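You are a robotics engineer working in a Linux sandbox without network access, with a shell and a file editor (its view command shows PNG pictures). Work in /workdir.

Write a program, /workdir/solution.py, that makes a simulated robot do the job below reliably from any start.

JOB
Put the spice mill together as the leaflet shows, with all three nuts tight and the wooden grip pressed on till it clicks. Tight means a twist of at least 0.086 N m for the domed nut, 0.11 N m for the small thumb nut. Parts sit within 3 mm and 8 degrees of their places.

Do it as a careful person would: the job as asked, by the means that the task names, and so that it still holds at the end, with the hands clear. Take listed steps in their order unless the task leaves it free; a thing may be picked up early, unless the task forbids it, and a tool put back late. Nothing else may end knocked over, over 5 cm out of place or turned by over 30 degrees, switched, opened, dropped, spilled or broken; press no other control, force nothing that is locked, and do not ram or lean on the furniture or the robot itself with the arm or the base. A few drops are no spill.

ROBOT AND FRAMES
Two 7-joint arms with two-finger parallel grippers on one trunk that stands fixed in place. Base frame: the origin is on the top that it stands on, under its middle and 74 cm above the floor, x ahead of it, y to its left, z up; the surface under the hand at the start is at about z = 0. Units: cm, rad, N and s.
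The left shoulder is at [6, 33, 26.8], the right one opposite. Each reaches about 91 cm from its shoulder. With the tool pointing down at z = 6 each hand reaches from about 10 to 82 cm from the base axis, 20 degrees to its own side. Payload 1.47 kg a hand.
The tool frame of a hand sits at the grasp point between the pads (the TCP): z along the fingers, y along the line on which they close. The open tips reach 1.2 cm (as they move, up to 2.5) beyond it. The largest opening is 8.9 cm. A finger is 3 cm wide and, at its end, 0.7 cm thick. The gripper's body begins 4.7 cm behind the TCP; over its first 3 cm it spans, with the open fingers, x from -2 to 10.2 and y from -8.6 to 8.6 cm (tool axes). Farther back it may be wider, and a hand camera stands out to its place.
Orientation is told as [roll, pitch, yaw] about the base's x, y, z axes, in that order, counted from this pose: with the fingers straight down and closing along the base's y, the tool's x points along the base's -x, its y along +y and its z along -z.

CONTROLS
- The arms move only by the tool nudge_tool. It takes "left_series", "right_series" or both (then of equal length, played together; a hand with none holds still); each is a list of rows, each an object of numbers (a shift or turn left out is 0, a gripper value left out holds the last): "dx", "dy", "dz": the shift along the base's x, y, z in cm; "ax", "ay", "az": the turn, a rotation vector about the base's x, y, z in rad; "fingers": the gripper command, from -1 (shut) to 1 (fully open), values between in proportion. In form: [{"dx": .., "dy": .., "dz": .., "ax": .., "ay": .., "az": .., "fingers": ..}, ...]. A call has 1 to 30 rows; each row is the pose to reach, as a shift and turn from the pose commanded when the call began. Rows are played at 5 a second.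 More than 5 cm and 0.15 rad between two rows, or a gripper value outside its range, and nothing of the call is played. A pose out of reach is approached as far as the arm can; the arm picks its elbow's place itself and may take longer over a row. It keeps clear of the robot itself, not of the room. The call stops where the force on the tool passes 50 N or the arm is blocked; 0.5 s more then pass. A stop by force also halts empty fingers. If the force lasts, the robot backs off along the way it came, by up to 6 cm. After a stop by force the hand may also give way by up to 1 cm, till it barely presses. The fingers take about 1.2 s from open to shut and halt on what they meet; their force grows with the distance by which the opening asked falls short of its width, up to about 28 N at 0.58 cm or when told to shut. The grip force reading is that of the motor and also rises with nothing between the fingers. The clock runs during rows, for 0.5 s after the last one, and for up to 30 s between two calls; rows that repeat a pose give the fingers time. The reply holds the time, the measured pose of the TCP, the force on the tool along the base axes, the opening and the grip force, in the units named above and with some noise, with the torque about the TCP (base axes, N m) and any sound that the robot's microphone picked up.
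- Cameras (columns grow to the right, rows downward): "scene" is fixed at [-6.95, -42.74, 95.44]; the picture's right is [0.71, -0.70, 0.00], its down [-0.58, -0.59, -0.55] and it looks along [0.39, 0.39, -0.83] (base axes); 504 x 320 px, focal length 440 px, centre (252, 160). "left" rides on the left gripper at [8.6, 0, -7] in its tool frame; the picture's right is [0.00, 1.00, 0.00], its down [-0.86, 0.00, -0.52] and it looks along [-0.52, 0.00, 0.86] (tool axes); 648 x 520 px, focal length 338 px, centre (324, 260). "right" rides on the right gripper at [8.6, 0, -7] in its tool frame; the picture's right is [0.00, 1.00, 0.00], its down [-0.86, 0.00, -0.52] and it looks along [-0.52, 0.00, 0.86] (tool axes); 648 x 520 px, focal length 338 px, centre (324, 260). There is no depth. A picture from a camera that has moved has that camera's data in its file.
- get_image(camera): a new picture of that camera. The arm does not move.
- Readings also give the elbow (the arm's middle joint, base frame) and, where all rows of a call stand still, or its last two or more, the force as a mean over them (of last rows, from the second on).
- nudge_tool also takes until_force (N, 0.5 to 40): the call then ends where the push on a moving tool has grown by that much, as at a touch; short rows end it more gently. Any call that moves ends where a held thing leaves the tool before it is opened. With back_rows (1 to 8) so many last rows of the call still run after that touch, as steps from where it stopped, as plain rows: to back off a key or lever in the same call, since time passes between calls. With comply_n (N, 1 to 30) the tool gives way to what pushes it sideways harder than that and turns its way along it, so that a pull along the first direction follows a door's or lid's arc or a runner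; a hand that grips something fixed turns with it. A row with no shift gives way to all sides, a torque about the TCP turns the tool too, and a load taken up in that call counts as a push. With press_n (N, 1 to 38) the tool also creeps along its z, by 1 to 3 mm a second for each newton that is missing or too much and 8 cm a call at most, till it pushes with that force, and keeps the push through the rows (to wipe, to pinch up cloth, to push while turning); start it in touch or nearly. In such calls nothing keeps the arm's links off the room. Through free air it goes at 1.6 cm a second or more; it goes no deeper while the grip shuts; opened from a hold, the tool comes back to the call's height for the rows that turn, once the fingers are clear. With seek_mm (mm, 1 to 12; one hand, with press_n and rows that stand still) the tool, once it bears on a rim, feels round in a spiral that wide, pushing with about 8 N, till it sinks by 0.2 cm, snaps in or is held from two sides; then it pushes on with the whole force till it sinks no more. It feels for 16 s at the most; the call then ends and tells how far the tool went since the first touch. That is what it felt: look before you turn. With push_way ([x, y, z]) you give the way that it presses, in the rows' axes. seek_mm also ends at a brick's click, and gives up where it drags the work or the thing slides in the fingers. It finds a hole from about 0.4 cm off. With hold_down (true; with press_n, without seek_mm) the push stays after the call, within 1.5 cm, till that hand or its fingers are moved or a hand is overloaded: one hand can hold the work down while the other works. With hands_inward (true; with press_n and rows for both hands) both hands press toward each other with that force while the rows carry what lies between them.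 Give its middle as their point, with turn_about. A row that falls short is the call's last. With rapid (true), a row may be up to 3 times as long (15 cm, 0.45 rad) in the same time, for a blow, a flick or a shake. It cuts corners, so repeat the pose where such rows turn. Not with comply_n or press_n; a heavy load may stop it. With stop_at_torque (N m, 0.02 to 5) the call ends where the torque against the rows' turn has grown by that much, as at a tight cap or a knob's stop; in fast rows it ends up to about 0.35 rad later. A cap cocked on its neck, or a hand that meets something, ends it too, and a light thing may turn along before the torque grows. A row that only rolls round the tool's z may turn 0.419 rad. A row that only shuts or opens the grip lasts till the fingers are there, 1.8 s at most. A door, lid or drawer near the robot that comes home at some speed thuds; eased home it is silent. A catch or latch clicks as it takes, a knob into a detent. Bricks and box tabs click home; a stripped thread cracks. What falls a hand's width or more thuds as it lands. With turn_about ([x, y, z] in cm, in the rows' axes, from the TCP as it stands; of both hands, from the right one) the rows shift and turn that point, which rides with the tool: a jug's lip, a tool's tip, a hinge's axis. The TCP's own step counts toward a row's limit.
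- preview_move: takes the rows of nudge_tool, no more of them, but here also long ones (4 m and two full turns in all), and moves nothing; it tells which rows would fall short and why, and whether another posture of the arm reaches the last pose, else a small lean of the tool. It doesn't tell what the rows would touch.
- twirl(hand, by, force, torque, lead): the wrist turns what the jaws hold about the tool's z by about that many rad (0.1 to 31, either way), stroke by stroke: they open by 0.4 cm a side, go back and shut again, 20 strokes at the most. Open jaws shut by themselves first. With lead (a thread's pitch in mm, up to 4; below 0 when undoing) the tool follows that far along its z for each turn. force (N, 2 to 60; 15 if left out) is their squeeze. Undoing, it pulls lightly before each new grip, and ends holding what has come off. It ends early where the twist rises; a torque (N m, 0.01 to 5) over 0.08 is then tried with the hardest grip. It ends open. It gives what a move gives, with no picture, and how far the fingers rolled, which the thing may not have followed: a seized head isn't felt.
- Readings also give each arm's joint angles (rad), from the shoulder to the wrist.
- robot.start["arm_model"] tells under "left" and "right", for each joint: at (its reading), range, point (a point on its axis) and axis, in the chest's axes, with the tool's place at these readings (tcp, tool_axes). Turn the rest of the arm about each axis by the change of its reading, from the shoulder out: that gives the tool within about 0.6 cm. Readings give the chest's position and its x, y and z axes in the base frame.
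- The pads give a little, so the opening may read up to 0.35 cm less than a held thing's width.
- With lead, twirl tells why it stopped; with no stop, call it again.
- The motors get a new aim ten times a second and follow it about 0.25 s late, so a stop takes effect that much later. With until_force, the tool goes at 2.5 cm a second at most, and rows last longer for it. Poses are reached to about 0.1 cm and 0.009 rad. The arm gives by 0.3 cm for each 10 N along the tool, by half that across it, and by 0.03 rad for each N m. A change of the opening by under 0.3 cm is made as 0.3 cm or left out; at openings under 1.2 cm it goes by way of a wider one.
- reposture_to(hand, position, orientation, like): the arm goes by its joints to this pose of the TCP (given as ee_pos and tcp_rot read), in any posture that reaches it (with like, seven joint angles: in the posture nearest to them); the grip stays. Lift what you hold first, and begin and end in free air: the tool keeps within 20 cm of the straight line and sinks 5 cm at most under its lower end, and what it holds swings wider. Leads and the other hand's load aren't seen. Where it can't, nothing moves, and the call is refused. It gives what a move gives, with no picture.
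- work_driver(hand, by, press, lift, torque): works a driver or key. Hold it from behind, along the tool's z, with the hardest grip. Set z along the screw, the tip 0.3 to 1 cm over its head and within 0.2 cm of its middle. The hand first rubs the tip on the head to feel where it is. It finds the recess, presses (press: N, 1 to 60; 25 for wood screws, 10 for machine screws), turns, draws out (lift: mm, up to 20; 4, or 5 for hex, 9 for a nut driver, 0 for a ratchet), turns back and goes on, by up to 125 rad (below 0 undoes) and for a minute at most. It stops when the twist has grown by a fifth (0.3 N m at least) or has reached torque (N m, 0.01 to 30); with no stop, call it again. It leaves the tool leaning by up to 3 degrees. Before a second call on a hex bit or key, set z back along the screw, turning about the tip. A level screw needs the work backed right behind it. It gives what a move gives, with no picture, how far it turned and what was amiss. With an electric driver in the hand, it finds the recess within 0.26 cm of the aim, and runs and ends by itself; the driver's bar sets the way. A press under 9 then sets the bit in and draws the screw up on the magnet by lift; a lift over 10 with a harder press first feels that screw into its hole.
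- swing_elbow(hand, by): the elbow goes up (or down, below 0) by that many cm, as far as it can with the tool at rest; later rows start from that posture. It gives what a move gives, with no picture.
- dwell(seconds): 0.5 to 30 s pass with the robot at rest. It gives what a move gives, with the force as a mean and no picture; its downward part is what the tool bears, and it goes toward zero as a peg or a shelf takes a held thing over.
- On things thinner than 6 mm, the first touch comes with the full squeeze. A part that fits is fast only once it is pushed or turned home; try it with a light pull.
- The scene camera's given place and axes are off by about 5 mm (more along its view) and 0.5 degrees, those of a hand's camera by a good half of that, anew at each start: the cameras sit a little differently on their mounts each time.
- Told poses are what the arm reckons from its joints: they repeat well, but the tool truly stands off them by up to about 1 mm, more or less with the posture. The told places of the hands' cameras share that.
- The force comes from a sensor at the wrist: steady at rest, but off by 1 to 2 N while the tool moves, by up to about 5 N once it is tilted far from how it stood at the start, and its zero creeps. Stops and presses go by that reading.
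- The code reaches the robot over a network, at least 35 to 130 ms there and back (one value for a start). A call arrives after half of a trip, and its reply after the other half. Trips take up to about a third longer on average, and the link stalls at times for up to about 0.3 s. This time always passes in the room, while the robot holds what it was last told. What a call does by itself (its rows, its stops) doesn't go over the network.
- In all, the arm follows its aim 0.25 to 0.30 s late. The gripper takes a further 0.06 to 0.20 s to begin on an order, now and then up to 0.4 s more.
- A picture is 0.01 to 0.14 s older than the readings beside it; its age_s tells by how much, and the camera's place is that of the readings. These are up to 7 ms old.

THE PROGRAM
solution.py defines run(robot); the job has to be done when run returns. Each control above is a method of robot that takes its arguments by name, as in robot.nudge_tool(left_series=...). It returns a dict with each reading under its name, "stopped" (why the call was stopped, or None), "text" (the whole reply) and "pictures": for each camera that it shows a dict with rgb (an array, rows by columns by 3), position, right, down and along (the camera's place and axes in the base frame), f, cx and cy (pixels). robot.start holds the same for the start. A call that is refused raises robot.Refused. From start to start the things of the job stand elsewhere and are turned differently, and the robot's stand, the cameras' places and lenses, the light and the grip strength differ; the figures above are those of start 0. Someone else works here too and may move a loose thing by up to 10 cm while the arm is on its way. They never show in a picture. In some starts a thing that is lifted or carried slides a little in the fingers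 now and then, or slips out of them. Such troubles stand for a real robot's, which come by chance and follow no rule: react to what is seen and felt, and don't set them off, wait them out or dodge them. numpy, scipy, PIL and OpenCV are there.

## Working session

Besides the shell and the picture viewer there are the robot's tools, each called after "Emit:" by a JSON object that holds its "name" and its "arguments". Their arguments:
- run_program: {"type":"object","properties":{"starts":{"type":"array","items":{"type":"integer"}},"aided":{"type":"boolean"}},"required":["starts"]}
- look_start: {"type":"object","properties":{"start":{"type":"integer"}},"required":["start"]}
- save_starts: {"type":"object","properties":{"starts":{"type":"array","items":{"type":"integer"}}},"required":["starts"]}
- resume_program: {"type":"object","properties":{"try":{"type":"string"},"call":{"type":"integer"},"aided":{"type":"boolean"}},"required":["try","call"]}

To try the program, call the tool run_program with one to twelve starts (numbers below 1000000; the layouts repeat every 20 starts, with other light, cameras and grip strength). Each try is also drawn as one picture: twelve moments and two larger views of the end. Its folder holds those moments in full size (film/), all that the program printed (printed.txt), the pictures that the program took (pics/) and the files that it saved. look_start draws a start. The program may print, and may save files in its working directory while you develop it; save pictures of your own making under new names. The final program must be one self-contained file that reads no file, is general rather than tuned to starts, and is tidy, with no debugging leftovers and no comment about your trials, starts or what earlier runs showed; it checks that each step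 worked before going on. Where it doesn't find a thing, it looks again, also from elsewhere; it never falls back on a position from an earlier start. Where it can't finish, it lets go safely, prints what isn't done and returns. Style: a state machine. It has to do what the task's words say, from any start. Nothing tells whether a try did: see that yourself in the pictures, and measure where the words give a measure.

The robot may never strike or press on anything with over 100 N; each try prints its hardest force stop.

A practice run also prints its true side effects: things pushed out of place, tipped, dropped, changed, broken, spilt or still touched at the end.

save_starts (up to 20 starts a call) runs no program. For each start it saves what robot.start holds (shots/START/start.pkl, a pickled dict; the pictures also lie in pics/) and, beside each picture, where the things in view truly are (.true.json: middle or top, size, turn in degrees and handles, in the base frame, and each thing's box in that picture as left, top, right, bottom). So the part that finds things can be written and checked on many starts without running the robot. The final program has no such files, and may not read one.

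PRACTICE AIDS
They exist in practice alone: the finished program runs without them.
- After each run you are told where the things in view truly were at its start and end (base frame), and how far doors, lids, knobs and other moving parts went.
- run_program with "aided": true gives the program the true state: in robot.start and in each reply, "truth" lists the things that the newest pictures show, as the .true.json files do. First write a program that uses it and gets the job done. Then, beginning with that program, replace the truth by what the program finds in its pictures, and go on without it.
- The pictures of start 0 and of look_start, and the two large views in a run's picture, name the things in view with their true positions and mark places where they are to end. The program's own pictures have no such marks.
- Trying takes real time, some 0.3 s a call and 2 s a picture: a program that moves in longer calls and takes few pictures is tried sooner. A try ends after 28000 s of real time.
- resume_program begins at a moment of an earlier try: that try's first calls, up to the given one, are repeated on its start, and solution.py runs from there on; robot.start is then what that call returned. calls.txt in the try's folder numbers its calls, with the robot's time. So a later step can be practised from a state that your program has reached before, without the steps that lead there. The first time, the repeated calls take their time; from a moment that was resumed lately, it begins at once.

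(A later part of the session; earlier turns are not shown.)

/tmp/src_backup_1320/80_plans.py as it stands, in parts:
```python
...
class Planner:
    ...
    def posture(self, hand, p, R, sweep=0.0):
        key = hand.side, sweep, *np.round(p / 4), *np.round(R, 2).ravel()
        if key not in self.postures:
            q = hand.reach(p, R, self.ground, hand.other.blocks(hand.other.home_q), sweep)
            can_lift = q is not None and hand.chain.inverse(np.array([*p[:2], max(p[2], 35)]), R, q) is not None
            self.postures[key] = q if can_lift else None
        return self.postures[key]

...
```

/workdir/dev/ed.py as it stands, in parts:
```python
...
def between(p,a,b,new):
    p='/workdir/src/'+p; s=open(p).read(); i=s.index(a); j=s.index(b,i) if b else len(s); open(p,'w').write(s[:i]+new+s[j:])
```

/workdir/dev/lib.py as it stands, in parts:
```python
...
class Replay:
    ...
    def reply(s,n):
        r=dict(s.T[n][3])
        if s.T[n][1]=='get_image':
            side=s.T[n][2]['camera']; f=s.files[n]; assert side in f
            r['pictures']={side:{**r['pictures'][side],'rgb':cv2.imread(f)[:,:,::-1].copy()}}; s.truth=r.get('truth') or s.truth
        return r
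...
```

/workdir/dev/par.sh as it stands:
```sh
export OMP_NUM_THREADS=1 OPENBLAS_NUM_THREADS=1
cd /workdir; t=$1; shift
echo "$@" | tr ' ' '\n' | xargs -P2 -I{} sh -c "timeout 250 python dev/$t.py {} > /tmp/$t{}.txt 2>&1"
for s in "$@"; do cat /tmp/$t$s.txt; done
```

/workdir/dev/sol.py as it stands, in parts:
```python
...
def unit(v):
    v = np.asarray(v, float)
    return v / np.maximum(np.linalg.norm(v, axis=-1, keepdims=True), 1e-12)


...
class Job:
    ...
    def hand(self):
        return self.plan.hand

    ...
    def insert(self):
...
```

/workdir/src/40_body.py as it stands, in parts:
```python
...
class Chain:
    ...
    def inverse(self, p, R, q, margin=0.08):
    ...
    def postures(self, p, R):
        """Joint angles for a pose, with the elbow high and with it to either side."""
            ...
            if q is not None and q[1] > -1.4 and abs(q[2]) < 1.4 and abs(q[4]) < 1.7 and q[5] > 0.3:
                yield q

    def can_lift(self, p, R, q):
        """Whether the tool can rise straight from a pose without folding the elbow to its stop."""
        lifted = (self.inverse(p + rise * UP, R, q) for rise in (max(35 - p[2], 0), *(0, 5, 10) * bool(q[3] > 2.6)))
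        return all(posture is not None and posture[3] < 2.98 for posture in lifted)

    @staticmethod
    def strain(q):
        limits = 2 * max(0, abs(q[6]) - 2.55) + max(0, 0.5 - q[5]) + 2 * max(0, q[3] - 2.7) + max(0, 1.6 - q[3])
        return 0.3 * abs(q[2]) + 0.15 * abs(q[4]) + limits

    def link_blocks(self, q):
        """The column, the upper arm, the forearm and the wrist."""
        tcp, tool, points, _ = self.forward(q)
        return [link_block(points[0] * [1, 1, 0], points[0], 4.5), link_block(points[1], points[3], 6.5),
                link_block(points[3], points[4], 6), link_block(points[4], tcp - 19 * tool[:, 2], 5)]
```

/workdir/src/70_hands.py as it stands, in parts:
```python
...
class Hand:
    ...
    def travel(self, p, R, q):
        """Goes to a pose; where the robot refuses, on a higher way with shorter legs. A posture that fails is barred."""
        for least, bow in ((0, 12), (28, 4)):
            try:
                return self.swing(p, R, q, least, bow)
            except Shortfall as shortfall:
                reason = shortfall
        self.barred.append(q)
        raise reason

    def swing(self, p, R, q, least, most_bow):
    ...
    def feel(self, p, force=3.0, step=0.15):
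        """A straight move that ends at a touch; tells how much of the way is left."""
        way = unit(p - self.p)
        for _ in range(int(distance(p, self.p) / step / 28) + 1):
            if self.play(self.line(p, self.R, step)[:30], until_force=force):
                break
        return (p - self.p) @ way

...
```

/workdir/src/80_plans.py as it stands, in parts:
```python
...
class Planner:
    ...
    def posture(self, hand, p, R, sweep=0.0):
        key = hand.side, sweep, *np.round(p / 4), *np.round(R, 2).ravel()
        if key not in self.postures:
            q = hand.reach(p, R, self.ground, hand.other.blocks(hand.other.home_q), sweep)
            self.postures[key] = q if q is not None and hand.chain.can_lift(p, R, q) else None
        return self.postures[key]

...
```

```bash
cd /workdir && export OMP_NUM_THREADS=1 OPENBLAS_NUM_THREADS=1 && python - <<'E'
import sys; sys.path.insert(0,'dev'); from ed import *
between('40_body.py','    def can_lift(','    @staticmethod\n    def strain','')
sub('80_plans.py',[('''            self.postures[key] = q if q is not None and hand.chain.can_lift(p, R, q) else None
''','''            can_lift = q is not None and hand.chain.inverse(np.array([*p[:2], max(p[2], 35)]), R, q) is not None
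            self.postures[key] = q if can_lift else None
''')])
sub('70_hands.py',[('''                reason = shortfall
''','''                reason = shortfall
                if "robot's body" in self.rig.reply["text"]:
                    self.feel(self.p + 3 * unit((self.p - self.chain.points[0]) * [1, 1, 0]), 5, 0.4)
''')])
sub('40_body.py',[('''        return 0.3 * abs(q[2]) + 0.15 * abs(q[4]) + limits''','''        return (0.3 + 4 * max(0, q[3] - 2.9)) * abs(q[2]) + 0.15 * abs(q[4]) + limits''')])
E
timeout 570 bash dev/dry_all.sh 5 7 11 12 14 17 18 19 8 13 2>&1 | cut -c1-420
```

```text
--- 5
The spice mill is put together.
drawe:l 0.9 l-0.2; spind:l 0.0 l0.0; cone:l 1.9 l-0.4 d1.0; ring:l 1.0 l-0.6; hoppe:l 1.5 l0.0; right:r>DOWN 2.2 l-1.8; right:r>DOWN 2.7 l-0.6 d0.0; right:l 0.1 l0.0; left :r>DOWN 1.3 l-0.6; left :r 0.6 l0.0; cover:r 0.2 l-0.2; colla:r 0.5 l0.0; crank:r 1.5 l0.0; washe:r 1.7 l-0.2 o0.7 d0.5; domed:l 0.5 l0.0; grip:r 1.4 l-1.0
487 139 {'FIND': 8, 'CHOOSE': 33, 'CARRY': 9, 'CHECK': 3}
--- 7
The spice mill is put together.
drawe:r>DOWN 1.1 l0.0; drawe:l 0.4 l-0.2; spind:l 0.0 l0.0; cone:l 1.9 l-0.6 d0.6; ring:l 0.9 l-0.6; hoppe:l 1.5 l0.0; right:r>DOWN 0.7 l-0.4; right:l 0.3 l0.0; left :r>DOWN 2.1 l-0.6; left :r 0.8 l0.0; cover:r 0.2 l-0.2; colla:r 0.6 l0.4; crank:r 0.7 l0.0; washe:r 1.7 l-0.2 o0.7 d0.5; domed:r>DOWN 1.7 l-0.2; domed:l 0.3 l0.0; grip:r 0.7 l1.0
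512 139 {'FIND': 7, 'CHOOSE': 40, 'GRASP': 1, 'CARRY': 14, 'CHECK': 2}
--- 11
The spice mill is put together.
drawe:l>DOWN 1.5 l-0.4; drawe:l 0.9 l-0.2; spind:l 0.1 l0.0; cone:l 2.2 l-0.6 d0.6; ring:l 1.0 l-0.6; hoppe:l>DOWN 1.2 l-0.6; hoppe:l 0.6 l0.0; right:r>DOWN 1.0 l-0.6; right:l 0.2 l0.0; left :r>DOWN 1.4 l-0.6; left :r 0.4 l0.0; cover:r 0.4 l-0.2; colla:r 0.6 l0.4; crank:r 0.3 l-0.2 d0.1; washe:r 1.6 l-0.2 o0.7 d0.5; domed:l 0.4 l0.0; grip:l 1.9 l1.0
507 140 {'FIND': 8, 'CHOOSE': 44, 'CARRY': 12, 'CHECK': 2}
--- 12
The spice mill is put together.
drawe:l>DOWN 3.3 l-0.6; drawe:l 2.1 l-0.2; spind:l 0.1 l0.0; cone:l 2.6 l0.6 d0.9; ring:l 0.9 l-0.6; hoppe:l>DOWN 1.2 l-0.6; hoppe:l 1.0 l0.0; right:r>DOWN 2.5 l-0.6; right:r 1.8 l0.0; left :r>DOWN 2.2 l-0.6; left :r 0.3 l0.0; cover:r 0.5 l-0.4; colla:r 0.7 l-0.2; crank:r 0.8 l0.0; washe:r 1.6 l-0.2 o0.7 d0.5; domed:l 0.3 l0.0; grip:r>DOWN 1.8 l-2.2; grip:r 1.4 l-1.0
541 149 {'FIND': 7, 'CHOOSE': 72, 'CARRY': 15, 'CHECK': 3}
--- 14
The spice mill is put together.
drawe:l 0.9 l-0.2; spind:l 0.0 l0.0; cone:l 2.1 l-0.6 d0.6; ring:l 0.8 l-0.6; hoppe:l 1.4 l0.0; right:r>DOWN 1.2 l-0.6; right:l 0.3 l0.0; left :r>DOWN 4.6 l2.6; left :r>DOWN 3.6 l0.8 d0.0; left :r 1.0 l0.0; cover:r 0.2 l-0.2; colla:r 1.0 l-0.6; crank:r 0.2 l0.0; washe:r 1.7 l-0.4 o0.7 d0.5; domed:l 0.8 l0.0; grip:r>DOWN 0.9 l-1.8; grip:l 0.9 l1.0
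497 142 {'FIND': 7, 'CHOOSE': 37, 'CARRY': 13, 'CHECK': 2}
--- 17
The spice mill is put together.
drawe:l 0.9 l-0.2; spind:l 0.0 l0.0; cone:l 2.1 l0.6 d0.6; ring:l 1.0 l-0.6; hoppe:l 0.1 l0.0; right:r>DOWN 1.4 l-0.6; right:l 0.0 l0.0; left :r 0.7 l0.0; cover:r 0.2 l-0.2; colla:r 0.8 l0.6; crank:r 1.1 l0.0; washe:r 1.6 l-0.2 o0.7 d0.3; domed:r>DOWN 1.1 l-0.2; domed:l 0.1 l0.0; grip:l 2.1 l-1.0
453 133 {'FIND': 5, 'CHOOSE': 28, 'CARRY': 8, 'CHECK': 3}
--- 18
The spice mill is put together.
drawe:r 0.9 l-0.2; spind:r 0.0 l0.0; cone:r 1.6 l-0.4 d1.0; ring:l 1.0 l0.6; hoppe:l 0.3 l0.0; right:r>DOWN 1.0 l-0.6; right:r 0.4 l0.0; left :r 1.9 l0.0; cover:r 0.3 l-0.2; colla:r 0.7 l0.4; crank:r 1.2 l0.0; washe:r 2.1 l-0.4 o0.7 d0.5; domed:r>DOWN 0.2 l0.0; domed:l 0.2 l0.0; grip:r 0.7 l-1.0
479 134 {'FIND': 5, 'CHOOSE': 33, 'CARRY': 11, 'CHECK': 4}
--- 19
The spice mill is put together.
drawe:l>DOWN 1.7 l-0.4 d0.1; drawe:l 0.8 l-0.2; spind:l 0.1 l0.0; cone:l 1.8 l-0.6 d0.6; ring:l 0.9 l-0.6; hoppe:l>DOWN 1.2 l-0.6; hoppe:l 1.0 l0.0; right:r>DOWN 2.0 l-0.6; right:l 0.1 l0.0; left :r>DOWN 1.3 l-0.2; left :r 0.5 l0.0; cover:r 0.2 l-0.2; colla:r 0.7 l-0.2; crank:r 1.4 l-0.2; washe:r 1.6 l-0.2 o0.7 d0.5; domed:r>DOWN 1.6 l-0.4; domed:l 0.8 l0.0; grip:r 0.7 l1.0
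524 142 {'FIND': 8, 'CHOOSE': 47, 'CARRY': 14, 'CHECK': 2}
--- 8
The spice mill is put together.
drawe:l 2.1 l-0.2; spind:l 0.0 l0.0; cone:l 1.9 l-0.6 d0.6; ring:l 0.9 l-0.6; hoppe:l>DOWN 1.3 l-0.6; hoppe:l 1.1 l0.0; right:r>DOWN 2.3 l-0.6; right:r 1.8 l0.0; left :r>DOWN 1.3 l-0.6; left :r 0.3 l0.0; cover:r 0.4 l-0.2; colla:r 0.1 l0.0; crank:r 0.4 l0.0; washe:r 1.8 l-0.4 o0.7 d0.5; domed:r>DOWN 3.8 l-0.8; domed:l 0.7 l0.0; grip:r 1.8 l-1.0
490 138 {'FIND': 7, 'CHOOSE': 55, 'CARRY': 14, 'CHECK': 4}
--- 13
The spice mill is put together.
drawe:l 0.9 l-0.2; spind:l 0.0 l0.0; cone:l 1.9 l-0.6 d0.6; ring:l 0.9 l-0.6; hoppe:l 1.4 l0.0; right:r>DOWN 2.1 l-0.6; right:l 0.4 l0.0; left :r>DOWN 3.3 l-0.6; left :r 1.2 l0.0; cover:r 0.1 l0.2; colla:r 0.9 l-0.4; crank:r 1.4 l0.0; washe:r 1.7 l-0.2 o0.7 d0.5; domed:r>DOWN 1.6 l-0.2; domed:l 0.9 l0.0; grip:r 0.7 l1.0
490 139 {'FIND': 5, 'CHOOSE': 41, 'CARRY': 14, 'CHECK': 2}
```

```bash
cd /workdir && export OMP_NUM_THREADS=1 OPENBLAS_NUM_THREADS=1 && python -c "
import pickle; print(list(pickle.load(open('shots/0/start.pkl','rb')).keys()))" && ls runs | grep "02[23]_" | tr '\n' ' ' && timeout 560 bash dev/par.sh t_survey 1 2 3 4 5 6 7 8 9 10 11 13 14 15 17 19 2>&1 | sed 's/\[\[.*\]\]//' | cut -c1-200
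```

```text
['stopped', 'text', 'clock', 'left_ee_pos', 'left_tcp_rot', 'left_ft_force', 'left_ft_torque', 'left_grip_width', 'left_gripper_force', 'left_joint angles', 'left_elbow', 'right_ee_pos', 'right_tcp_rot', 'right_ft_force', 'right_ft_torque', 'right_grip_width', 'right_gripper_force', 'right_joint angles', 'right_elbow', 'chest position', 'chest axes', 'pictures', 'arm_model']
022_start0 022_start1 022_start10 022_start11 022_start2 022_start3 022_start4 022_start5 022_start7 022_start9 023_start12 023_start13 023_start14 023_start15 023_start16 023_start17 023_start18 023_start19 Traceback (most recent call last):
  File "/workdir/dev/t_survey.py", line 11, in <module>
    r=Replay(folder_of(s),0); r.start=r.T[0][3]; job=Job(r); job.visits[State.SURVEY]=1; t0=time.time(); st=job.survey(); tr=truth_of(r); out=[]
                                                                                                            ~~~~~~~~~~^^
  File "/workdir/dev/sol.py", line 1831, in survey
    views = self.overview(3 * (self.visits[State.SURVEY] - 1))
  File "/workdir/dev/sol.py", line 1824, in overview
    own.append(hand.picture_from(p, R, q))
               ~~~~~~~~~~~~~~~~~^^^^^^^^^
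  File "/workdir/dev/sol.py", line 1400, in picture_from
    self.travel(p, R, q)
    ~~~~~~~~~~~^^^^^^^^^
  File "/workdir/dev/sol.py", line 1269, in travel
    return self.swing(p, R, q, least, bow)
           ~~~~~~~~~~^^^^^^^^^^^^^^^^^^^^^
  File "/workdir/dev/sol.py", line 1285, in swing
    self.repose(end, R, q)
    ~~~~~~~~~~~^^^^^^^^^^^
  File "/workdir/dev/sol.py", line 1290, in repose
    stopped = self.rig.call("reposture_to", hand=self.side, position=[float(x) for x in p],
                            orientation=[float(x) for x in to_angles(R)], like=[float(x) for x in q])
  File "/workdir/dev/sol.py", line 1156, in call
    self.reply = getattr(self.robot, control)(**arguments)
                 ~~~~~~~~~~~~~~~~~~~~~~~~~~~~^^^^^^^^^^^^^
  File "/workdir/dev/lib.py", line 58, in call
    if s.n not in s.T or s.T[s.n][1]!=ctl: raise EOFError(f'diverged at {s.n}')
                                           ^^^^^^^^^^^^^^^^^^^^^^^^^^^^^^^^^^^^
EOFError: diverged at 2
Traceback (most recent call last):
  File "/workdir/dev/t_survey.py", line 11, in <module>
    r=Replay(folder_of(s),0); r.start=r.T[0][3]; job=Job(r); job.visits[State.SURVEY]=1; t0=time.time(); st=job.survey(); tr=truth_of(r); out=[]
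                                                                                                            ~~~~~~~~~~^^
  File "/workdir/dev/sol.py", line 1831, in survey
    views = self.overview(3 * (self.visits[State.SURVEY] - 1))
  File "/workdir/dev/sol.py", line 1824, in overview
    own.append(hand.picture_from(p, R, q))
               ~~~~~~~~~~~~~~~~~^^^^^^^^^
  File "/workdir/dev/sol.py", line 1400, in picture_from
    self.travel(p, R, q)
    ~~~~~~~~~~~^^^^^^^^^
  File "/workdir/dev/sol.py", line 1269, in travel
    return self.swing(p, R, q, least, bow)
           ~~~~~~~~~~^^^^^^^^^^^^^^^^^^^^^
  File "/workdir/dev/sol.py", line 1285, in swing
    self.repose(end, R, q)
    ~~~~~~~~~~~^^^^^^^^^^^
  File "/workdir/dev/sol.py", line 1290, in repose
    stopped = self.rig.call("reposture_to", hand=self.side, position=[float(x) for x in p],
  File "/workdir/dev/sol.py", line 1156, in call
    self.reply = getattr(self.robot, control)(**arguments)
                 ~~~~~~~~~~~~~~~~~~~~~~~~~~~~^^^^^^^^^^^^^
  File "/workdir/dev/lib.py", line 58, in call
    if s.n not in s.T or s.T[s.n][1]!=ctl: raise EOFError(f'diverged at {s.n}')
                                           ^^^^^^^^^^^^^^^^^^^^^^^^^^^^^^^^^^^^
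EOFError: diverged at 2
Traceback (most recent call last):
  File "/workdir/dev/t_survey.py", line 11, in <module>
    r=Replay(folder_of(s),0); r.start=r.T[0][3]; job=Job(r); job.visits[State.SURVEY]=1; t0=time.time(); st=job.survey(); tr=truth_of(r); out=[]
                                                                                                            ~~~~~~~~~~^^
  File "/workdir/dev/sol.py", line 1831, in survey
    views = self.overview(3 * (self.visits[State.SURVEY] - 1))
  File "/workdir/dev/sol.py", line 1824, in overview
    own.append(hand.picture_from(p, R, q))
               ~~~~~~~~~~~~~~~~~^^^^^^^^^
  File "/workdir/dev/sol.py", line 1400, in picture_from
    self.travel(p, R, q)
    ~~~~~~~~~~~^^^^^^^^^
  File "/workdir/dev/sol.py", line 1269, in travel
    return self.swing(p, R, q, least, bow)
           ~~~~~~~~~~^^^^^^^^^^^^^^^^^^^^^
  File "/workdir/dev/sol.py", line 1285, in swing
    self.repose(end, R, q)
    ~~~~~~~~~~~^^^^^^^^^^^
  File "/workdir/dev/sol.py", line 1290, in repose
    stopped = self.rig.call("reposture_to", hand=self.side, position=[float(x) for x in p],
  File "/workdir/dev/sol.py", line 1156, in call
    self.reply = getattr(self.robot, control)(**arguments)
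                 ~~~~~~~~~~~~~~~~~~~~~~~~~~~~^^^^^^^^^^^^^
  File "/workdir/dev/lib.py", line 58, in call
    if s.n not in s.T or s.T[s.n][1]!=ctl: raise EOFError(f'diverged at {s.n}')
                                           ^^^^^^^^^^^^^^^^^^^^^^^^^^^^^^^^^^^^
EOFError: diverged at 2
Traceback (most recent call last):
  File "/workdir/dev/t_survey.py", line 11, in <module>
    r=Replay(folder_of(s),0); r.start=r.T[0][3]; job=Job(r); job.visits[State.SURVEY]=1; t0=time.time(); st=job.survey(); tr=truth_of(r); out=[]
                                                                                                            ~~~~~~~~~~^^
  File "/workdir/dev/sol.py", line 1831, in survey
    views = self.overview(3 * (self.visits[State.SURVEY] - 1))
  File "/workdir/dev/sol.py", line 1824, in overview
    own.append(hand.picture_from(p, R, q))
               ~~~~~~~~~~~~~~~~~^^^^^^^^^
  File "/workdir/dev/sol.py", line 1400, in picture_from
    self.travel(p, R, q)
    ~~~~~~~~~~~^^^^^^^^^
  File "/workdir/dev/sol.py", line 1269, in travel
    return self.swing(p, R, q, least, bow)
           ~~~~~~~~~~^^^^^^^^^^^^^^^^^^^^^
  File "/workdir/dev/sol.py", line 1285, in swing
    self.repose(end, R, q)
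    ~~~~~~~~~~~^^^^^^^^^^^
  File "/workdir/dev/sol.py", line 1290, in repose
    stopped = self.rig.call("reposture_to", hand=self.side, position=[float(x) for x in p],
  File "/workdir/dev/sol.py", line 1156, in call
    self.reply = getattr(self.robot, control)(**arguments)
                 ~~~~~~~~~~~~~~~~~~~~~~~~~~~~^^^^^^^^^^^^^
  File "/workdir/dev/lib.py", line 58, in call
    if s.n not in s.T or s.T[s.n][1]!=ctl: raise EOFError(f'diverged at {s.n}')
                                           ^^^^^^^^^^^^^^^^^^^^^^^^^^^^^^^^^^^^
EOFError: diverged at 2
Traceback (most recent call last):
  File "/workdir/dev/t_survey.py", line 11, in <module>
    r=Replay(folder_of(s),0); r.start=r.T[0][3]; job=Job(r); job.visits[State.SURVEY]=1; t0=time.time(); st=job.survey(); tr=truth_of(r); out=[]
                                                                                                            ~~~~~~~~~~^^
  File "/workdir/dev/sol.py", line 1831, in survey
    views = self.overview(3 * (self.visits[State.SURVEY] - 1))
  File "/workdir/dev/sol.py", line 1824, in overview
    own.append(hand.picture_from(p, R, q))
               ~~~~~~~~~~~~~~~~~^^^^^^^^^
  File "/workdir/dev/sol.py", line 1400, in picture_from
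    self.travel(p, R, q)
    ~~~~~~~~~~~^^^^^^^^^
  File "/workdir/dev/sol.py", line 1269, in travel
    return self.swing(p, R, q, least, bow)
           ~~~~~~~~~~^^^^^^^^^^^^^^^^^^^^^
  File "/workdir/dev/sol.py", line 1285, in swing
    self.repose(end, R, q)
    ~~~~~~~~~~~^^^^^^^^^^^
  File "/workdir/dev/sol.py", line 1290, in repose
    stopped = self.rig.call("reposture_to", hand=self.side, position=[float(x) for x in p],
  File "/workdir/dev/sol.py", line 1156, in call
    self.reply = getattr(self.robot, control)(**arguments)
                 ~~~~~~~~~~~~~~~~~~~~~~~~~~~~^^^^^^^^^^^^^
  File "/workdir/dev/lib.py", line 58, in call
    if s.n not in s.T or s.T[s.n][1]!=ctl: raise EOFError(f'diverged at {s.n}')
                                           ^^^^^^^^^^^^^^^^^^^^^^^^^^^^^^^^^^^^
EOFError: diverged at 2
Traceback (most recent call last):
  File "/workdir/dev/t_survey.py", line 11, in <module>
    r=Replay(folder_of(s),0); r.start=r.T[0][3]; job=Job(r); job.visits[State.SURVEY]=1; t0=time.time(); st=job.survey(); tr=truth_of(r); out=[]
             ~~~~~~~~~^^^
  File "/workdir/dev/t_survey.py", line 2, in folder_of
    def folder_of(s): return [f.split('/')[-1] for f in glob.glob(f'/workdir/runs/02[23]_start{s}')][0]
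                             ~~~~~~~~~~~~~~~~~~~~~~~~~~~~~~~~~~~~~~~~~~~~~~~~~~~~~~~~~~~~~~~~~~~~~~~^^^
IndexError: list index out of range
Traceback (most recent call last):
  File "/workdir/dev/t_survey.py", line 11, in <module>
    r=Replay(folder_of(s),0); r.start=r.T[0][3]; job=Job(r); job.visits[State.SURVEY]=1; t0=time.time(); st=job.survey(); tr=truth_of(r); out=[]
                                                                                                            ~~~~~~~~~~^^
  File "/workdir/dev/sol.py", line 1831, in survey
    views = self.overview(3 * (self.visits[State.SURVEY] - 1))
  File "/workdir/dev/sol.py", line 1824, in overview
    own.append(hand.picture_from(p, R, q))
               ~~~~~~~~~~~~~~~~~^^^^^^^^^
  File "/workdir/dev/sol.py", line 1400, in picture_from
    self.travel(p, R, q)
    ~~~~~~~~~~~^^^^^^^^^
  File "/workdir/dev/sol.py", line 1269, in travel
    return self.swing(p, R, q, least, bow)
           ~~~~~~~~~~^^^^^^^^^^^^^^^^^^^^^
  File "/workdir/dev/sol.py", line 1285, in swing
    self.repose(end, R, q)
    ~~~~~~~~~~~^^^^^^^^^^^
  File "/workdir/dev/sol.py", line 1290, in repose
    stopped = self.rig.call("reposture_to", hand=self.side, position=[float(x) for x in p],
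  File "/workdir/dev/sol.py", line 1156, in call
    self.reply = getattr(self.robot, control)(**arguments)
                 ~~~~~~~~~~~~~~~~~~~~~~~~~~~~^^^^^^^^^^^^^
  File "/workdir/dev/lib.py", line 58, in call
    if s.n not in s.T or s.T[s.n][1]!=ctl: raise EOFError(f'diverged at {s.n}')
                                           ^^^^^^^^^^^^^^^^^^^^^^^^^^^^^^^^^^^^
EOFError: diverged at 2
Traceback (most recent call last):
  File "/workdir/dev/t_survey.py", line 11, in <module>
    r=Replay(folder_of(s),0); r.start=r.T[0][3]; job=Job(r); job.visits[State.SURVEY]=1; t0=time.time(); st=job.survey(); tr=truth_of(r); out=[]
             ~~~~~~~~~^^^
  File "/workdir/dev/t_survey.py", line 2, in folder_of
    def folder_of(s): return [f.split('/')[-1] for f in glob.glob(f'/workdir/runs/02[23]_start{s}')][0]
                             ~~~~~~~~~~~~~~~~~~~~~~~~~~~~~~~~~~~~~~~~~~~~~~~~~~~~~~~~~~~~~~~~~~~~~~~^^^
IndexError: list index out of range
Traceback (most recent call last):
  File "/workdir/dev/t_survey.py", line 11, in <module>
    r=Replay(folder_of(s),0); r.start=r.T[0][3]; job=Job(r); job.visits[State.SURVEY]=1; t0=time.time(); st=job.survey(); tr=truth_of(r); out=[]
                                                                                                            ~~~~~~~~~~^^
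  File "/workdir/dev/sol.py", line 1831, in survey
    views = self.overview(3 * (self.visits[State.SURVEY] - 1))
  File "/workdir/dev/sol.py", line 1824, in overview
    own.append(hand.picture_from(p, R, q))
               ~~~~~~~~~~~~~~~~~^^^^^^^^^
  File "/workdir/dev/sol.py", line 1400, in picture_from
    self.travel(p, R, q)
    ~~~~~~~~~~~^^^^^^^^^
  File "/workdir/dev/sol.py", line 1269, in travel
    return self.swing(p, R, q, least, bow)
           ~~~~~~~~~~^^^^^^^^^^^^^^^^^^^^^
  File "/workdir/dev/sol.py", line 1285, in swing
    self.repose(end, R, q)
    ~~~~~~~~~~~^^^^^^^^^^^
  File "/workdir/dev/sol.py", line 1290, in repose
    stopped = self.rig.call("reposture_to", hand=self.side, position=[float(x) for x in p],
  File "/workdir/dev/sol.py", line 1156, in call
    self.reply = getattr(self.robot, control)(**arguments)
                 ~~~~~~~~~~~~~~~~~~~~~~~~~~~~^^^^^^^^^^^^^
  File "/workdir/dev/lib.py", line 58, in call
    if s.n not in s.T or s.T[s.n][1]!=ctl: raise EOFError(f'diverged at {s.n}')
                                           ^^^^^^^^^^^^^^^^^^^^^^^^^^^^^^^^^^^^
EOFError: diverged at 2
Traceback (most recent call last):
  File "/workdir/dev/t_survey.py", line 11, in <module>
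    r=Replay(folder_of(s),0); r.start=r.T[0][3]; job=Job(r); job.visits[State.SURVEY]=1; t0=time.time(); st=job.survey(); tr=truth_of(r); out=[]
                                                                                                            ~~~~~~~~~~^^
  File "/workdir/dev/sol.py", line 1831, in survey
    views = self.overview(3 * (self.visits[State.SURVEY] - 1))
  File "/workdir/dev/sol.py", line 1824, in overview
    own.append(hand.picture_from(p, R, q))
               ~~~~~~~~~~~~~~~~~^^^^^^^^^
  File "/workdir/dev/sol.py", line 1400, in picture_from
    self.travel(p, R, q)
    ~~~~~~~~~~~^^^^^^^^^
  File "/workdir/dev/sol.py", line 1269, in travel
    return self.swing(p, R, q, least, bow)
           ~~~~~~~~~~^^^^^^^^^^^^^^^^^^^^^
  File "/workdir/dev/sol.py", line 1285, in swing
    self.repose(end, R, q)
    ~~~~~~~~~~~^^^^^^^^^^^
  File "/workdir/dev/sol.py", line 1290, in repose
    stopped = self.rig.call("reposture_to", hand=self.side, position=[float(x) for x in p],
  File "/workdir/dev/sol.py", line 1156, in call
    self.reply = getattr(self.robot, control)(**arguments)
                 ~~~~~~~~~~~~~~~~~~~~~~~~~~~~^^^^^^^^^^^^^
  File "/workdir/dev/lib.py", line 58, in call
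    if s.n not in s.T or s.T[s.n][1]!=ctl: raise EOFError(f'diverged at {s.n}')
                                           ^^^^^^^^^^^^^^^^^^^^^^^^^^^^^^^^^^^^
EOFError: diverged at 2
Traceback (most recent call last):
  File "/workdir/dev/t_survey.py", line 11, in <module>
    r=Replay(folder_of(s),0); r.start=r.T[0][3]; job=Job(r); job.visits[State.SURVEY]=1; t0=time.time(); st=job.survey(); tr=truth_of(r); out=[]
                                                                                                            ~~~~~~~~~~^^
  File "/workdir/dev/sol.py", line 1831, in survey
    views = self.overview(3 * (self.visits[State.SURVEY] - 1))
  File "/workdir/dev/sol.py", line 1824, in overview
    own.append(hand.picture_from(p, R, q))
               ~~~~~~~~~~~~~~~~~^^^^^^^^^
  File "/workdir/dev/sol.py", line 1400, in picture_from
    self.travel(p, R, q)
    ~~~~~~~~~~~^^^^^^^^^
  File "/workdir/dev/sol.py", line 1269, in travel
    return self.swing(p, R, q, least, bow)
           ~~~~~~~~~~^^^^^^^^^^^^^^^^^^^^^
  File "/workdir/dev/sol.py", line 1285, in swing
    self.repose(end, R, q)
    ~~~~~~~~~~~^^^^^^^^^^^
  File "/workdir/dev/sol.py", line 1290, in repose
    stopped = self.rig.call("reposture_to", hand=self.side, position=[float(x) for x in p],
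  File "/workdir/dev/sol.py", line 1156, in call
    self.reply = getattr(self.robot, control)(**arguments)
                 ~~~~~~~~~~~~~~~~~~~~~~~~~~~~^^^^^^^^^^^^^
  File "/workdir/dev/lib.py", line 58, in call
    if s.n not in s.T or s.T[s.n][1]!=ctl: raise EOFError(f'diverged at {s.n}')
                                           ^^^^^^^^^^^^^^^^^^^^^^^^^^^^^^^^^^^^
EOFError: diverged at 2
Traceback (most recent call last):
  File "/workdir/dev/t_survey.py", line 11, in <module>
    r=Replay(folder_of(s),0); r.start=r.T[0][3]; job=Job(r); job.visits[State.SURVEY]=1; t0=time.time(); st=job.survey(); tr=truth_of(r); out=[]
                                                                                                            ~~~~~~~~~~^^
  File "/workdir/dev/sol.py", line 1831, in survey
    views = self.overview(3 * (self.visits[State.SURVEY] - 1))
  File "/workdir/dev/sol.py", line 1824, in overview
    own.append(hand.picture_from(p, R, q))
               ~~~~~~~~~~~~~~~~~^^^^^^^^^
  File "/workdir/dev/sol.py", line 1400, in picture_from
    self.travel(p, R, q)
    ~~~~~~~~~~~^^^^^^^^^
  File "/workdir/dev/sol.py", line 1269, in travel
    return self.swing(p, R, q, least, bow)
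           ~~~~~~~~~~^^^^^^^^^^^^^^^^^^^^^
  File "/workdir/dev/sol.py", line 1285, in swing
    self.repose(end, R, q)
    ~~~~~~~~~~~^^^^^^^^^^^
  File "/workdir/dev/sol.py", line 1290, in repose
    stopped = self.rig.call("reposture_to", hand=self.side, position=[float(x) for x in p],
  File "/workdir/dev/sol.py", line 1156, in call
    self.reply = getattr(self.robot, control)(**arguments)
                 ~~~~~~~~~~~~~~~~~~~~~~~~~~~~^^^^^^^^^^^^^
  File "/workdir/dev/lib.py", line 58, in call
    if s.n not in s.T or s.T[s.n][1]!=ctl: raise EOFError(f'diverged at {s.n}')
                                           ^^^^^^^^^^^^^^^^^^^^^^^^^^^^^^^^^^^^
EOFError: diverged at 2
Traceback (most recent call last):
  File "/workdir/dev/t_survey.py", line 11, in <module>
    r=Replay(folder_of(s),0); r.start=r.T[0][3]; job=Job(r); job.visits[State.SURVEY]=1; t0=time.time(); st=job.survey(); tr=truth_of(r); out=[]
                                                                                                            ~~~~~~~~~~^^
  File "/workdir/dev/sol.py", line 1831, in survey
    views = self.overview(3 * (self.visits[State.SURVEY] - 1))
  File "/workdir/dev/sol.py", line 1824, in overview
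    own.append(hand.picture_from(p, R, q))
               ~~~~~~~~~~~~~~~~~^^^^^^^^^
  File "/workdir/dev/sol.py", line 1400, in picture_from
    self.travel(p, R, q)
    ~~~~~~~~~~~^^^^^^^^^
  File "/workdir/dev/sol.py", line 1269, in travel
    return self.swing(p, R, q, least, bow)
           ~~~~~~~~~~^^^^^^^^^^^^^^^^^^^^^
  File "/workdir/dev/sol.py", line 1285, in swing
    self.repose(end, R, q)
    ~~~~~~~~~~~^^^^^^^^^^^
  File "/workdir/dev/sol.py", line 1290, in repose
    stopped = self.rig.call("reposture_to", hand=self.side, position=[float(x) for x in p],
  File "/workdir/dev/sol.py", line 1156, in call
    self.reply = getattr(self.robot, control)(**arguments)
                 ~~~~~~~~~~~~~~~~~~~~~~~~~~~~^^^^^^^^^^^^^
  File "/workdir/dev/lib.py", line 58, in call
    if s.n not in s.T or s.T[s.n][1]!=ctl: raise EOFError(f'diverged at {s.n}')
                                           ^^^^^^^^^^^^^^^^^^^^^^^^^^^^^^^^^^^^
EOFError: diverged at 2
Traceback (most recent call last):
  File "/workdir/dev/t_survey.py", line 11, in <module>
    r=Replay(folder_of(s),0); r.start=r.T[0][3]; job=Job(r); job.visits[State.SURVEY]=1; t0=time.time(); st=job.survey(); tr=truth_of(r); out=[]
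                                                                                                            ~~~~~~~~~~^^
  File "/workdir/dev/sol.py", line 1831, in survey
    views = self.overview(3 * (self.visits[State.SURVEY] - 1))
  File "/workdir/dev/sol.py", line 1824, in overview
    own.append(hand.picture_from(p, R, q))
               ~~~~~~~~~~~~~~~~~^^^^^^^^^
  File "/workdir/dev/sol.py", line 1400, in picture_from
    self.travel(p, R, q)
    ~~~~~~~~~~~^^^^^^^^^
  File "/workdir/dev/sol.py", line 1269, in travel
    return self.swing(p, R, q, least, bow)
           ~~~~~~~~~~^^^^^^^^^^^^^^^^^^^^^
  File "/workdir/dev/sol.py", line 1285, in swing
    self.repose(end, R, q)
    ~~~~~~~~~~~^^^^^^^^^^^
  File "/workdir/dev/sol.py", line 1290, in repose
    stopped = self.rig.call("reposture_to", hand=self.side, position=[float(x) for x in p],
  File "/workdir/dev/sol.py", line 1156, in call
    self.reply = getattr(self.robot, control)(**arguments)
                 ~~~~~~~~~~~~~~~~~~~~~~~~~~~~^^^^^^^^^^^^^
  File "/workdir/dev/lib.py", line 58, in call
    if s.n not in s.T or s.T[s.n][1]!=ctl: raise EOFError(f'diverged at {s.n}')
                                           ^^^^^^^^^^^^^^^^^^^^^^^^^^^^^^^^^^^^
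EOFError: diverged at 2
Traceback (most recent call last):
  File "/workdir/dev/t_survey.py", line 11, in <module>
    r=Replay(folder_of(s),0); r.start=r.T[0][3]; job=Job(r); job.visits[State.SURVEY]=1; t0=time.time(); st=job.survey(); tr=truth_of(r); out=[]
                                                                                                            ~~~~~~~~~~^^
  File "/workdir/dev/sol.py", line 1831, in survey
    views = self.overview(3 * (self.visits[State.SURVEY] - 1))
  File "/workdir/dev/sol.py", line 1824, in overview
    own.append(hand.picture_from(p, R, q))
               ~~~~~~~~~~~~~~~~~^^^^^^^^^
  File "/workdir/dev/sol.py", line 1400, in picture_from
    self.travel(p, R, q)
    ~~~~~~~~~~~^^^^^^^^^
  File "/workdir/dev/sol.py", line 1269, in travel
    return self.swing(p, R, q, least, bow)
           ~~~~~~~~~~^^^^^^^^^^^^^^^^^^^^^
  File "/workdir/dev/sol.py", line 1285, in swing
    self.repose(end, R, q)
    ~~~~~~~~~~~^^^^^^^^^^^
  File "/workdir/dev/sol.py", line 1290, in repose
    stopped = self.rig.call("reposture_to", hand=self.side, position=[float(x) for x in p],
  File "/workdir/dev/sol.py", line 1156, in call
    self.reply = getattr(self.robot, control)(**arguments)
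                 ~~~~~~~~~~~~~~~~~~~~~~~~~~~~^^^^^^^^^^^^^
  File "/workdir/dev/lib.py", line 58, in call
    if s.n not in s.T or s.T[s.n][1]!=ctl: raise EOFError(f'diverged at {s.n}')
                                           ^^^^^^^^^^^^^^^^^^^^^^^^^^^^^^^^^^^^
EOFError: diverged at 2
Traceback (most recent call last):
  File "/workdir/dev/t_survey.py", line 11, in <module>
    r=Replay(folder_of(s),0); r.start=r.T[0][3]; job=Job(r); job.visits[State.SURVEY]=1; t0=time.time(); st=job.survey(); tr=truth_of(r); out=[]
                                                                                                            ~~~~~~~~~~^^
  File "/workdir/dev/sol.py", line 1831, in survey
    views = self.overview(3 * (self.visits[State.SURVEY] - 1))
  File "/workdir/dev/sol.py", line 1824, in overview
    own.append(hand.picture_from(p, R, q))
               ~~~~~~~~~~~~~~~~~^^^^^^^^^
  File "/workdir/dev/sol.py", line 1400, in picture_from
    self.travel(p, R, q)
    ~~~~~~~~~~~^^^^^^^^^
  File "/workdir/dev/sol.py", line 1269, in travel
    return self.swing(p, R, q, least, bow)
           ~~~~~~~~~~^^^^^^^^^^^^^^^^^^^^^
  File "/workdir/dev/sol.py", line 1285, in swing
    self.repose(end, R, q)
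    ~~~~~~~~~~~^^^^^^^^^^^
  File "/workdir/dev/sol.py", line 1290, in repose
    stopped = self.rig.call("reposture_to", hand=self.side, position=[float(x) for x in p],
  File "/workdir/dev/sol.py", line 1156, in call
    self.reply = getattr(self.robot, control)(**arguments)
                 ~~~~~~~~~~~~~~~~~~~~~~~~~~~~^^^^^^^^^^^^^
  File "/workdir/dev/lib.py", line 58, in call
    if s.n not in s.T or s.T[s.n][1]!=ctl: raise EOFError(f'diverged at {s.n}')
                                           ^^^^^^^^^^^^^^^^^^^^^^^^^^^^^^^^^^^^
EOFError: diverged at 2
```

```bash
cd /workdir; ls; ls src dev old | head -120; wc -l src/*.py
```

```text
dev
m1.png
m2.png
m3.png
old
pics
runs
shots
solution.py
src
start0
dev:
ba0.py
ba1.py
base.py
build.py
cover.py
cover2.py
data.py
dims.py
dry_all.sh
ed.py
exp.py
kin.py
layouts.py
lg.sh
lib.py
mont.py
par.sh
run_a.py
run_b.py
run_c.py
run_d.py
run_e.py
run_lib.py
see.py
seg.sh
shape.py
sol.py
sum.py
t_bench.py
t_body.py
t_body2.py
t_cal.py
t_close.py
t_col.py
t_collect.py
t_cone.py
t_d7.py
t_dims.py
t_dry.py
t_edges.py
t_eval.py
t_evalshow.py
t_find.py
t_find2.py
t_label.py
t_lay.py
t_loc.py
t_meas.py
t_miss.py
t_mount.py
t_mount2.py
t_mount3.py
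t_noise.py
t_prof.py
t_rail.py
t_ref.py
t_rep.py
t_round.py
t_show.py
t_slip.py
t_stat.py
t_survey.py
t_tips.py
t_true.py
t_x.py

old:
src028
src029
src031

src:
10_shapes.py
20_parts.py
30_vision.py
40_body.py
50_search.py
60_bench.py
70_hands.py
80_plans.py
90_job.py
debug.py
gather.py
   270 src/10_shapes.py
    72 src/20_parts.py
   181 src/30_vision.py
   155 src/40_body.py
   176 src/50_search.py
   269 src/60_bench.py
   282 src/70_hands.py
   328 src/80_plans.py
   611 src/90_job.py
   140 src/debug.py
    17 src/gather.py
  2501 total
```

```bash
cd /workdir; export OMP_NUM_THREADS=1 OPENBLAS_NUM_THREADS=1; rm -rf old/src032; cp -r src old/src032; python dev/build.py debug; wc solution.py; cat dev/build.py; cat src/debug.py
```

```text
  2486  14791 122111 solution.py
import glob,sys
def source(debug=None):
    s=''.join(open(f).read() for f in sorted(glob.glob('/workdir/src/[0-9]*.py')))
    for d in (debug.split(',') if debug else []): s+='\n\n'+open(f'/workdir/src/{d}.py').read()
    return s.rstrip('\n')+'\n'
if __name__=='__main__':
    s=source(sys.argv[1] if len(sys.argv)>1 else None)
    for a in sys.argv[2:]:
        k=a.split('=')[0]; assert f'\n{k} = None\n' in s; s=s.replace(f'\n{k} = None\n',f'\n{k} = {a.split("=",1)[1]}\n')
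    compile(s,'s','exec'); open('/workdir/solution.py','w').write(s)
# ================================================================ development harness
import os, pickle, time, traceback

cv2.setNumThreads(1)
RESUME = None
STOP_AFTER = None
TRUE = {'spice mill box': 'box', 'spice drawer': 'drawer', 'mill spindle': 'spindle', 'cone burr': 'cone', 'ring burr': 'ring',
        'red hopper': 'hopper', 'hopper cover': 'cover', 'spacer collar': 'collar', 'iron crank': 'crank', 'crank washer': 'washer',
        'small thumb nut': 'thumb nut', 'domed nut': 'domed nut', 'wooden crank grip': 'grip'}
SHAPE_NAME = {id(shape): name for name, shape in SHAPES.items()}


def pack(t):
    return SHAPE_NAME.get(id(t.shape)) or t.shape.solids[0].hi, t.R, t.t


def unpack(p):
    shape = SHAPES[p[0]] if isinstance(p[0], str) else Shape([Block(both(p[0][0]), both(p[0][1]), (0, p[0][2]))], gap=5)
    return Thing(shape, p[1], p[2])


def snapshot(job):
    b = job.bench
    return dict(things={n: pack(t) for n, t in b.things.items()}, boards=[pack(t) for t in b.boards], fitted=list(b.fitted),
                woods=b.woods, mistaken=[pack(t) for t in b.mistaken], mounts=[h.mount for h in job.rig.hands],
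                reply={k: v for k, v in job.rig.reply.items() if k != 'pictures'})


def restore(job, s):
    b = job.bench
    b.things.clear()
    b.things.update({n: unpack(p) for n, p in s['things'].items()})
    b.boards, b.fitted, b.woods, b.mistaken = [unpack(p) for p in s['boards']], list(s['fitted']), s['woods'], [unpack(p) for p in s['mistaken']]
    job.rig.reply = s['reply']
    for h, m in zip(job.rig.hands, s['mounts']):
        h.mount = m
        h.read()


class Recorder:
    def __init__(self, robot, n=0, start=None):
        self.robot, self.n, self.Refused, self.truth, self.clock = robot, n, robot.Refused, [], 0
        self.start = {**(start or {}), **robot.start}
        self.tape, self.log = open('tape.pkl', 'wb'), open('log.txt', 'w')
        self.keep('start', {}, self.start)

    def say(self, text):
        self.log.write(text + '\n')
        self.log.flush()

    def keep(self, control, arguments, reply):
        r = {k: v for k, v in reply.items() if k != 'pictures'}
        r['pictures'] = {s: {k: v for k, v in p.items() if k != 'rgb'} for s, p in reply.get('pictures', {}).items()}
        pickle.dump((self.n, control, arguments, r), self.tape)
        self.tape.flush()
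        if control == 'get_image' and reply.get('truth'):
            self.truth = reply['truth']
        self.clock = reply.get('clock', self.clock)

    def __getattr__(self, control):
        def call(**a):
            self.n += 1
            try:
                r = getattr(self.robot, control)(**a)
            except self.robot.Refused as e:
                self.keep(control, a, {'refused': str(e)})
                self.say(f'    {self.n} {control} REFUSED {e}')
                raise
            self.keep(control, a, r)
            if control == 'get_image':
                self.say(f"    {self.n} pic {a['camera']}")
            else:
                s = a.get('hand') or ('left' if 'left_series' in a else 'right')
                rows = a.get(s + '_series', [])
                o = ' '.join(f'{k}={v:.2g}' for k, v in a.items() if isinstance(v, (int, float)))
                f = lambda k, n=2: ','.join(f'{x:.{n}f}' for x in r[f'{s}_{k}'])
                self.say(f"    {self.n} {s[0]} {len(rows) or control} {o} p {f('ee_pos')} r {f('tcp_rot')} w {r[s + '_grip_width']:.2f} F {f('ft_force', 1)} Tz {r[s + '_ft_torque'][2]:.3f}"
                         + (f" STOP {r['stopped'][:60]}" if r['stopped'] else '') + (f" HEARD {r['heard']}" if r.get('heard') else ''))
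            return r
        return call


def compare(job, truth, name):
    thing = job.things.get(name)
    found = [t for t in truth if TRUE.get(t['name']) == KIND.get(name, name)]
    if thing is None:
        return f'{name}: unknown'
    text = f"{name} at {np.round(thing.middle, 2)} tilt {np.degrees(tilt(thing.R)):.0f} yaw {np.degrees(heading(thing.R)):.0f}"
    if found:
        t = min(found, key=lambda t: distance(t['centre'], thing.middle))
        text += f" | err {np.round(thing.middle - t['centre'], 2)} tilt {t['tilt']} yaw {t['yaw'] + 90:.0f}"
    return text


def instrument(job, rec):
    def wrapped(f, name):
        def g():
            if name == 'NEXT_PART':
                pickle.dump(snapshot(job), open(f'snap_{rec.n}.pkl', 'wb'))
                if STOP_AFTER in job.bench.fitted:
                    return State.FINISH
            t0, result = time.process_time(), 'TROUBLE'
            rec.say(f"[{rec.n} {rec.clock:.0f}s] {name} {job.step.name if job.step else ''}")
            try:
                result = f()
                return result
            except Trouble as e:
                result = f'TROUBLE {e}'
                raise
            finally:
                text = f"  => {getattr(result, 'name', result)} cpu {time.process_time() - t0:.1f}"
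                if name == 'CHOOSE' and job.plan:
                    p = job.plan
                    text += f" {p.hand.side} seat {p.to_seat} cost {p.cost:.1f} x {p.pinch.band.x} {'lean %.2f aside %s depth %s' % (p.pinch.lean, p.pinch.aside, p.pinch.depth) if isinstance(p.pinch, Pinch) else 'SNATCH'} open {p.opening:.1f} drop {p.goal.drop:.2f}"
                elif name == 'SURVEY':
                    text += ''.join('\n     ' + compare(job, rec.truth, n) for n in ('box', *KIND))
                elif name != 'NEXT_PART':
                    text += ' ' + compare(job, rec.truth, job.step.name if job.step else 'box')
                rec.say(text)
        return g
    for state in State:
        if state is not State.FINISH:
            setattr(job, state.name.lower(), wrapped(getattr(job, state.name.lower()), state.name))


def run(robot):
    if RESUME:
        folder, n = RESUME
        rec = Recorder(robot, n, pickle.load(open('/workdir/shots/0/start.pkl', 'rb')))
    else:
        rec = Recorder(robot)
    job = Job(rec)
    instrument(job, rec)
    try:
        if RESUME:
            restore(job, pickle.load(open(f'/workdir/runs/{folder}/snap_{n}.pkl', 'rb')))
        job.run(State.NEXT_PART if RESUME else State.SURVEY)
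    except Exception:
        rec.say(traceback.format_exc())
        print(traceback.format_exc()[-600:])
```

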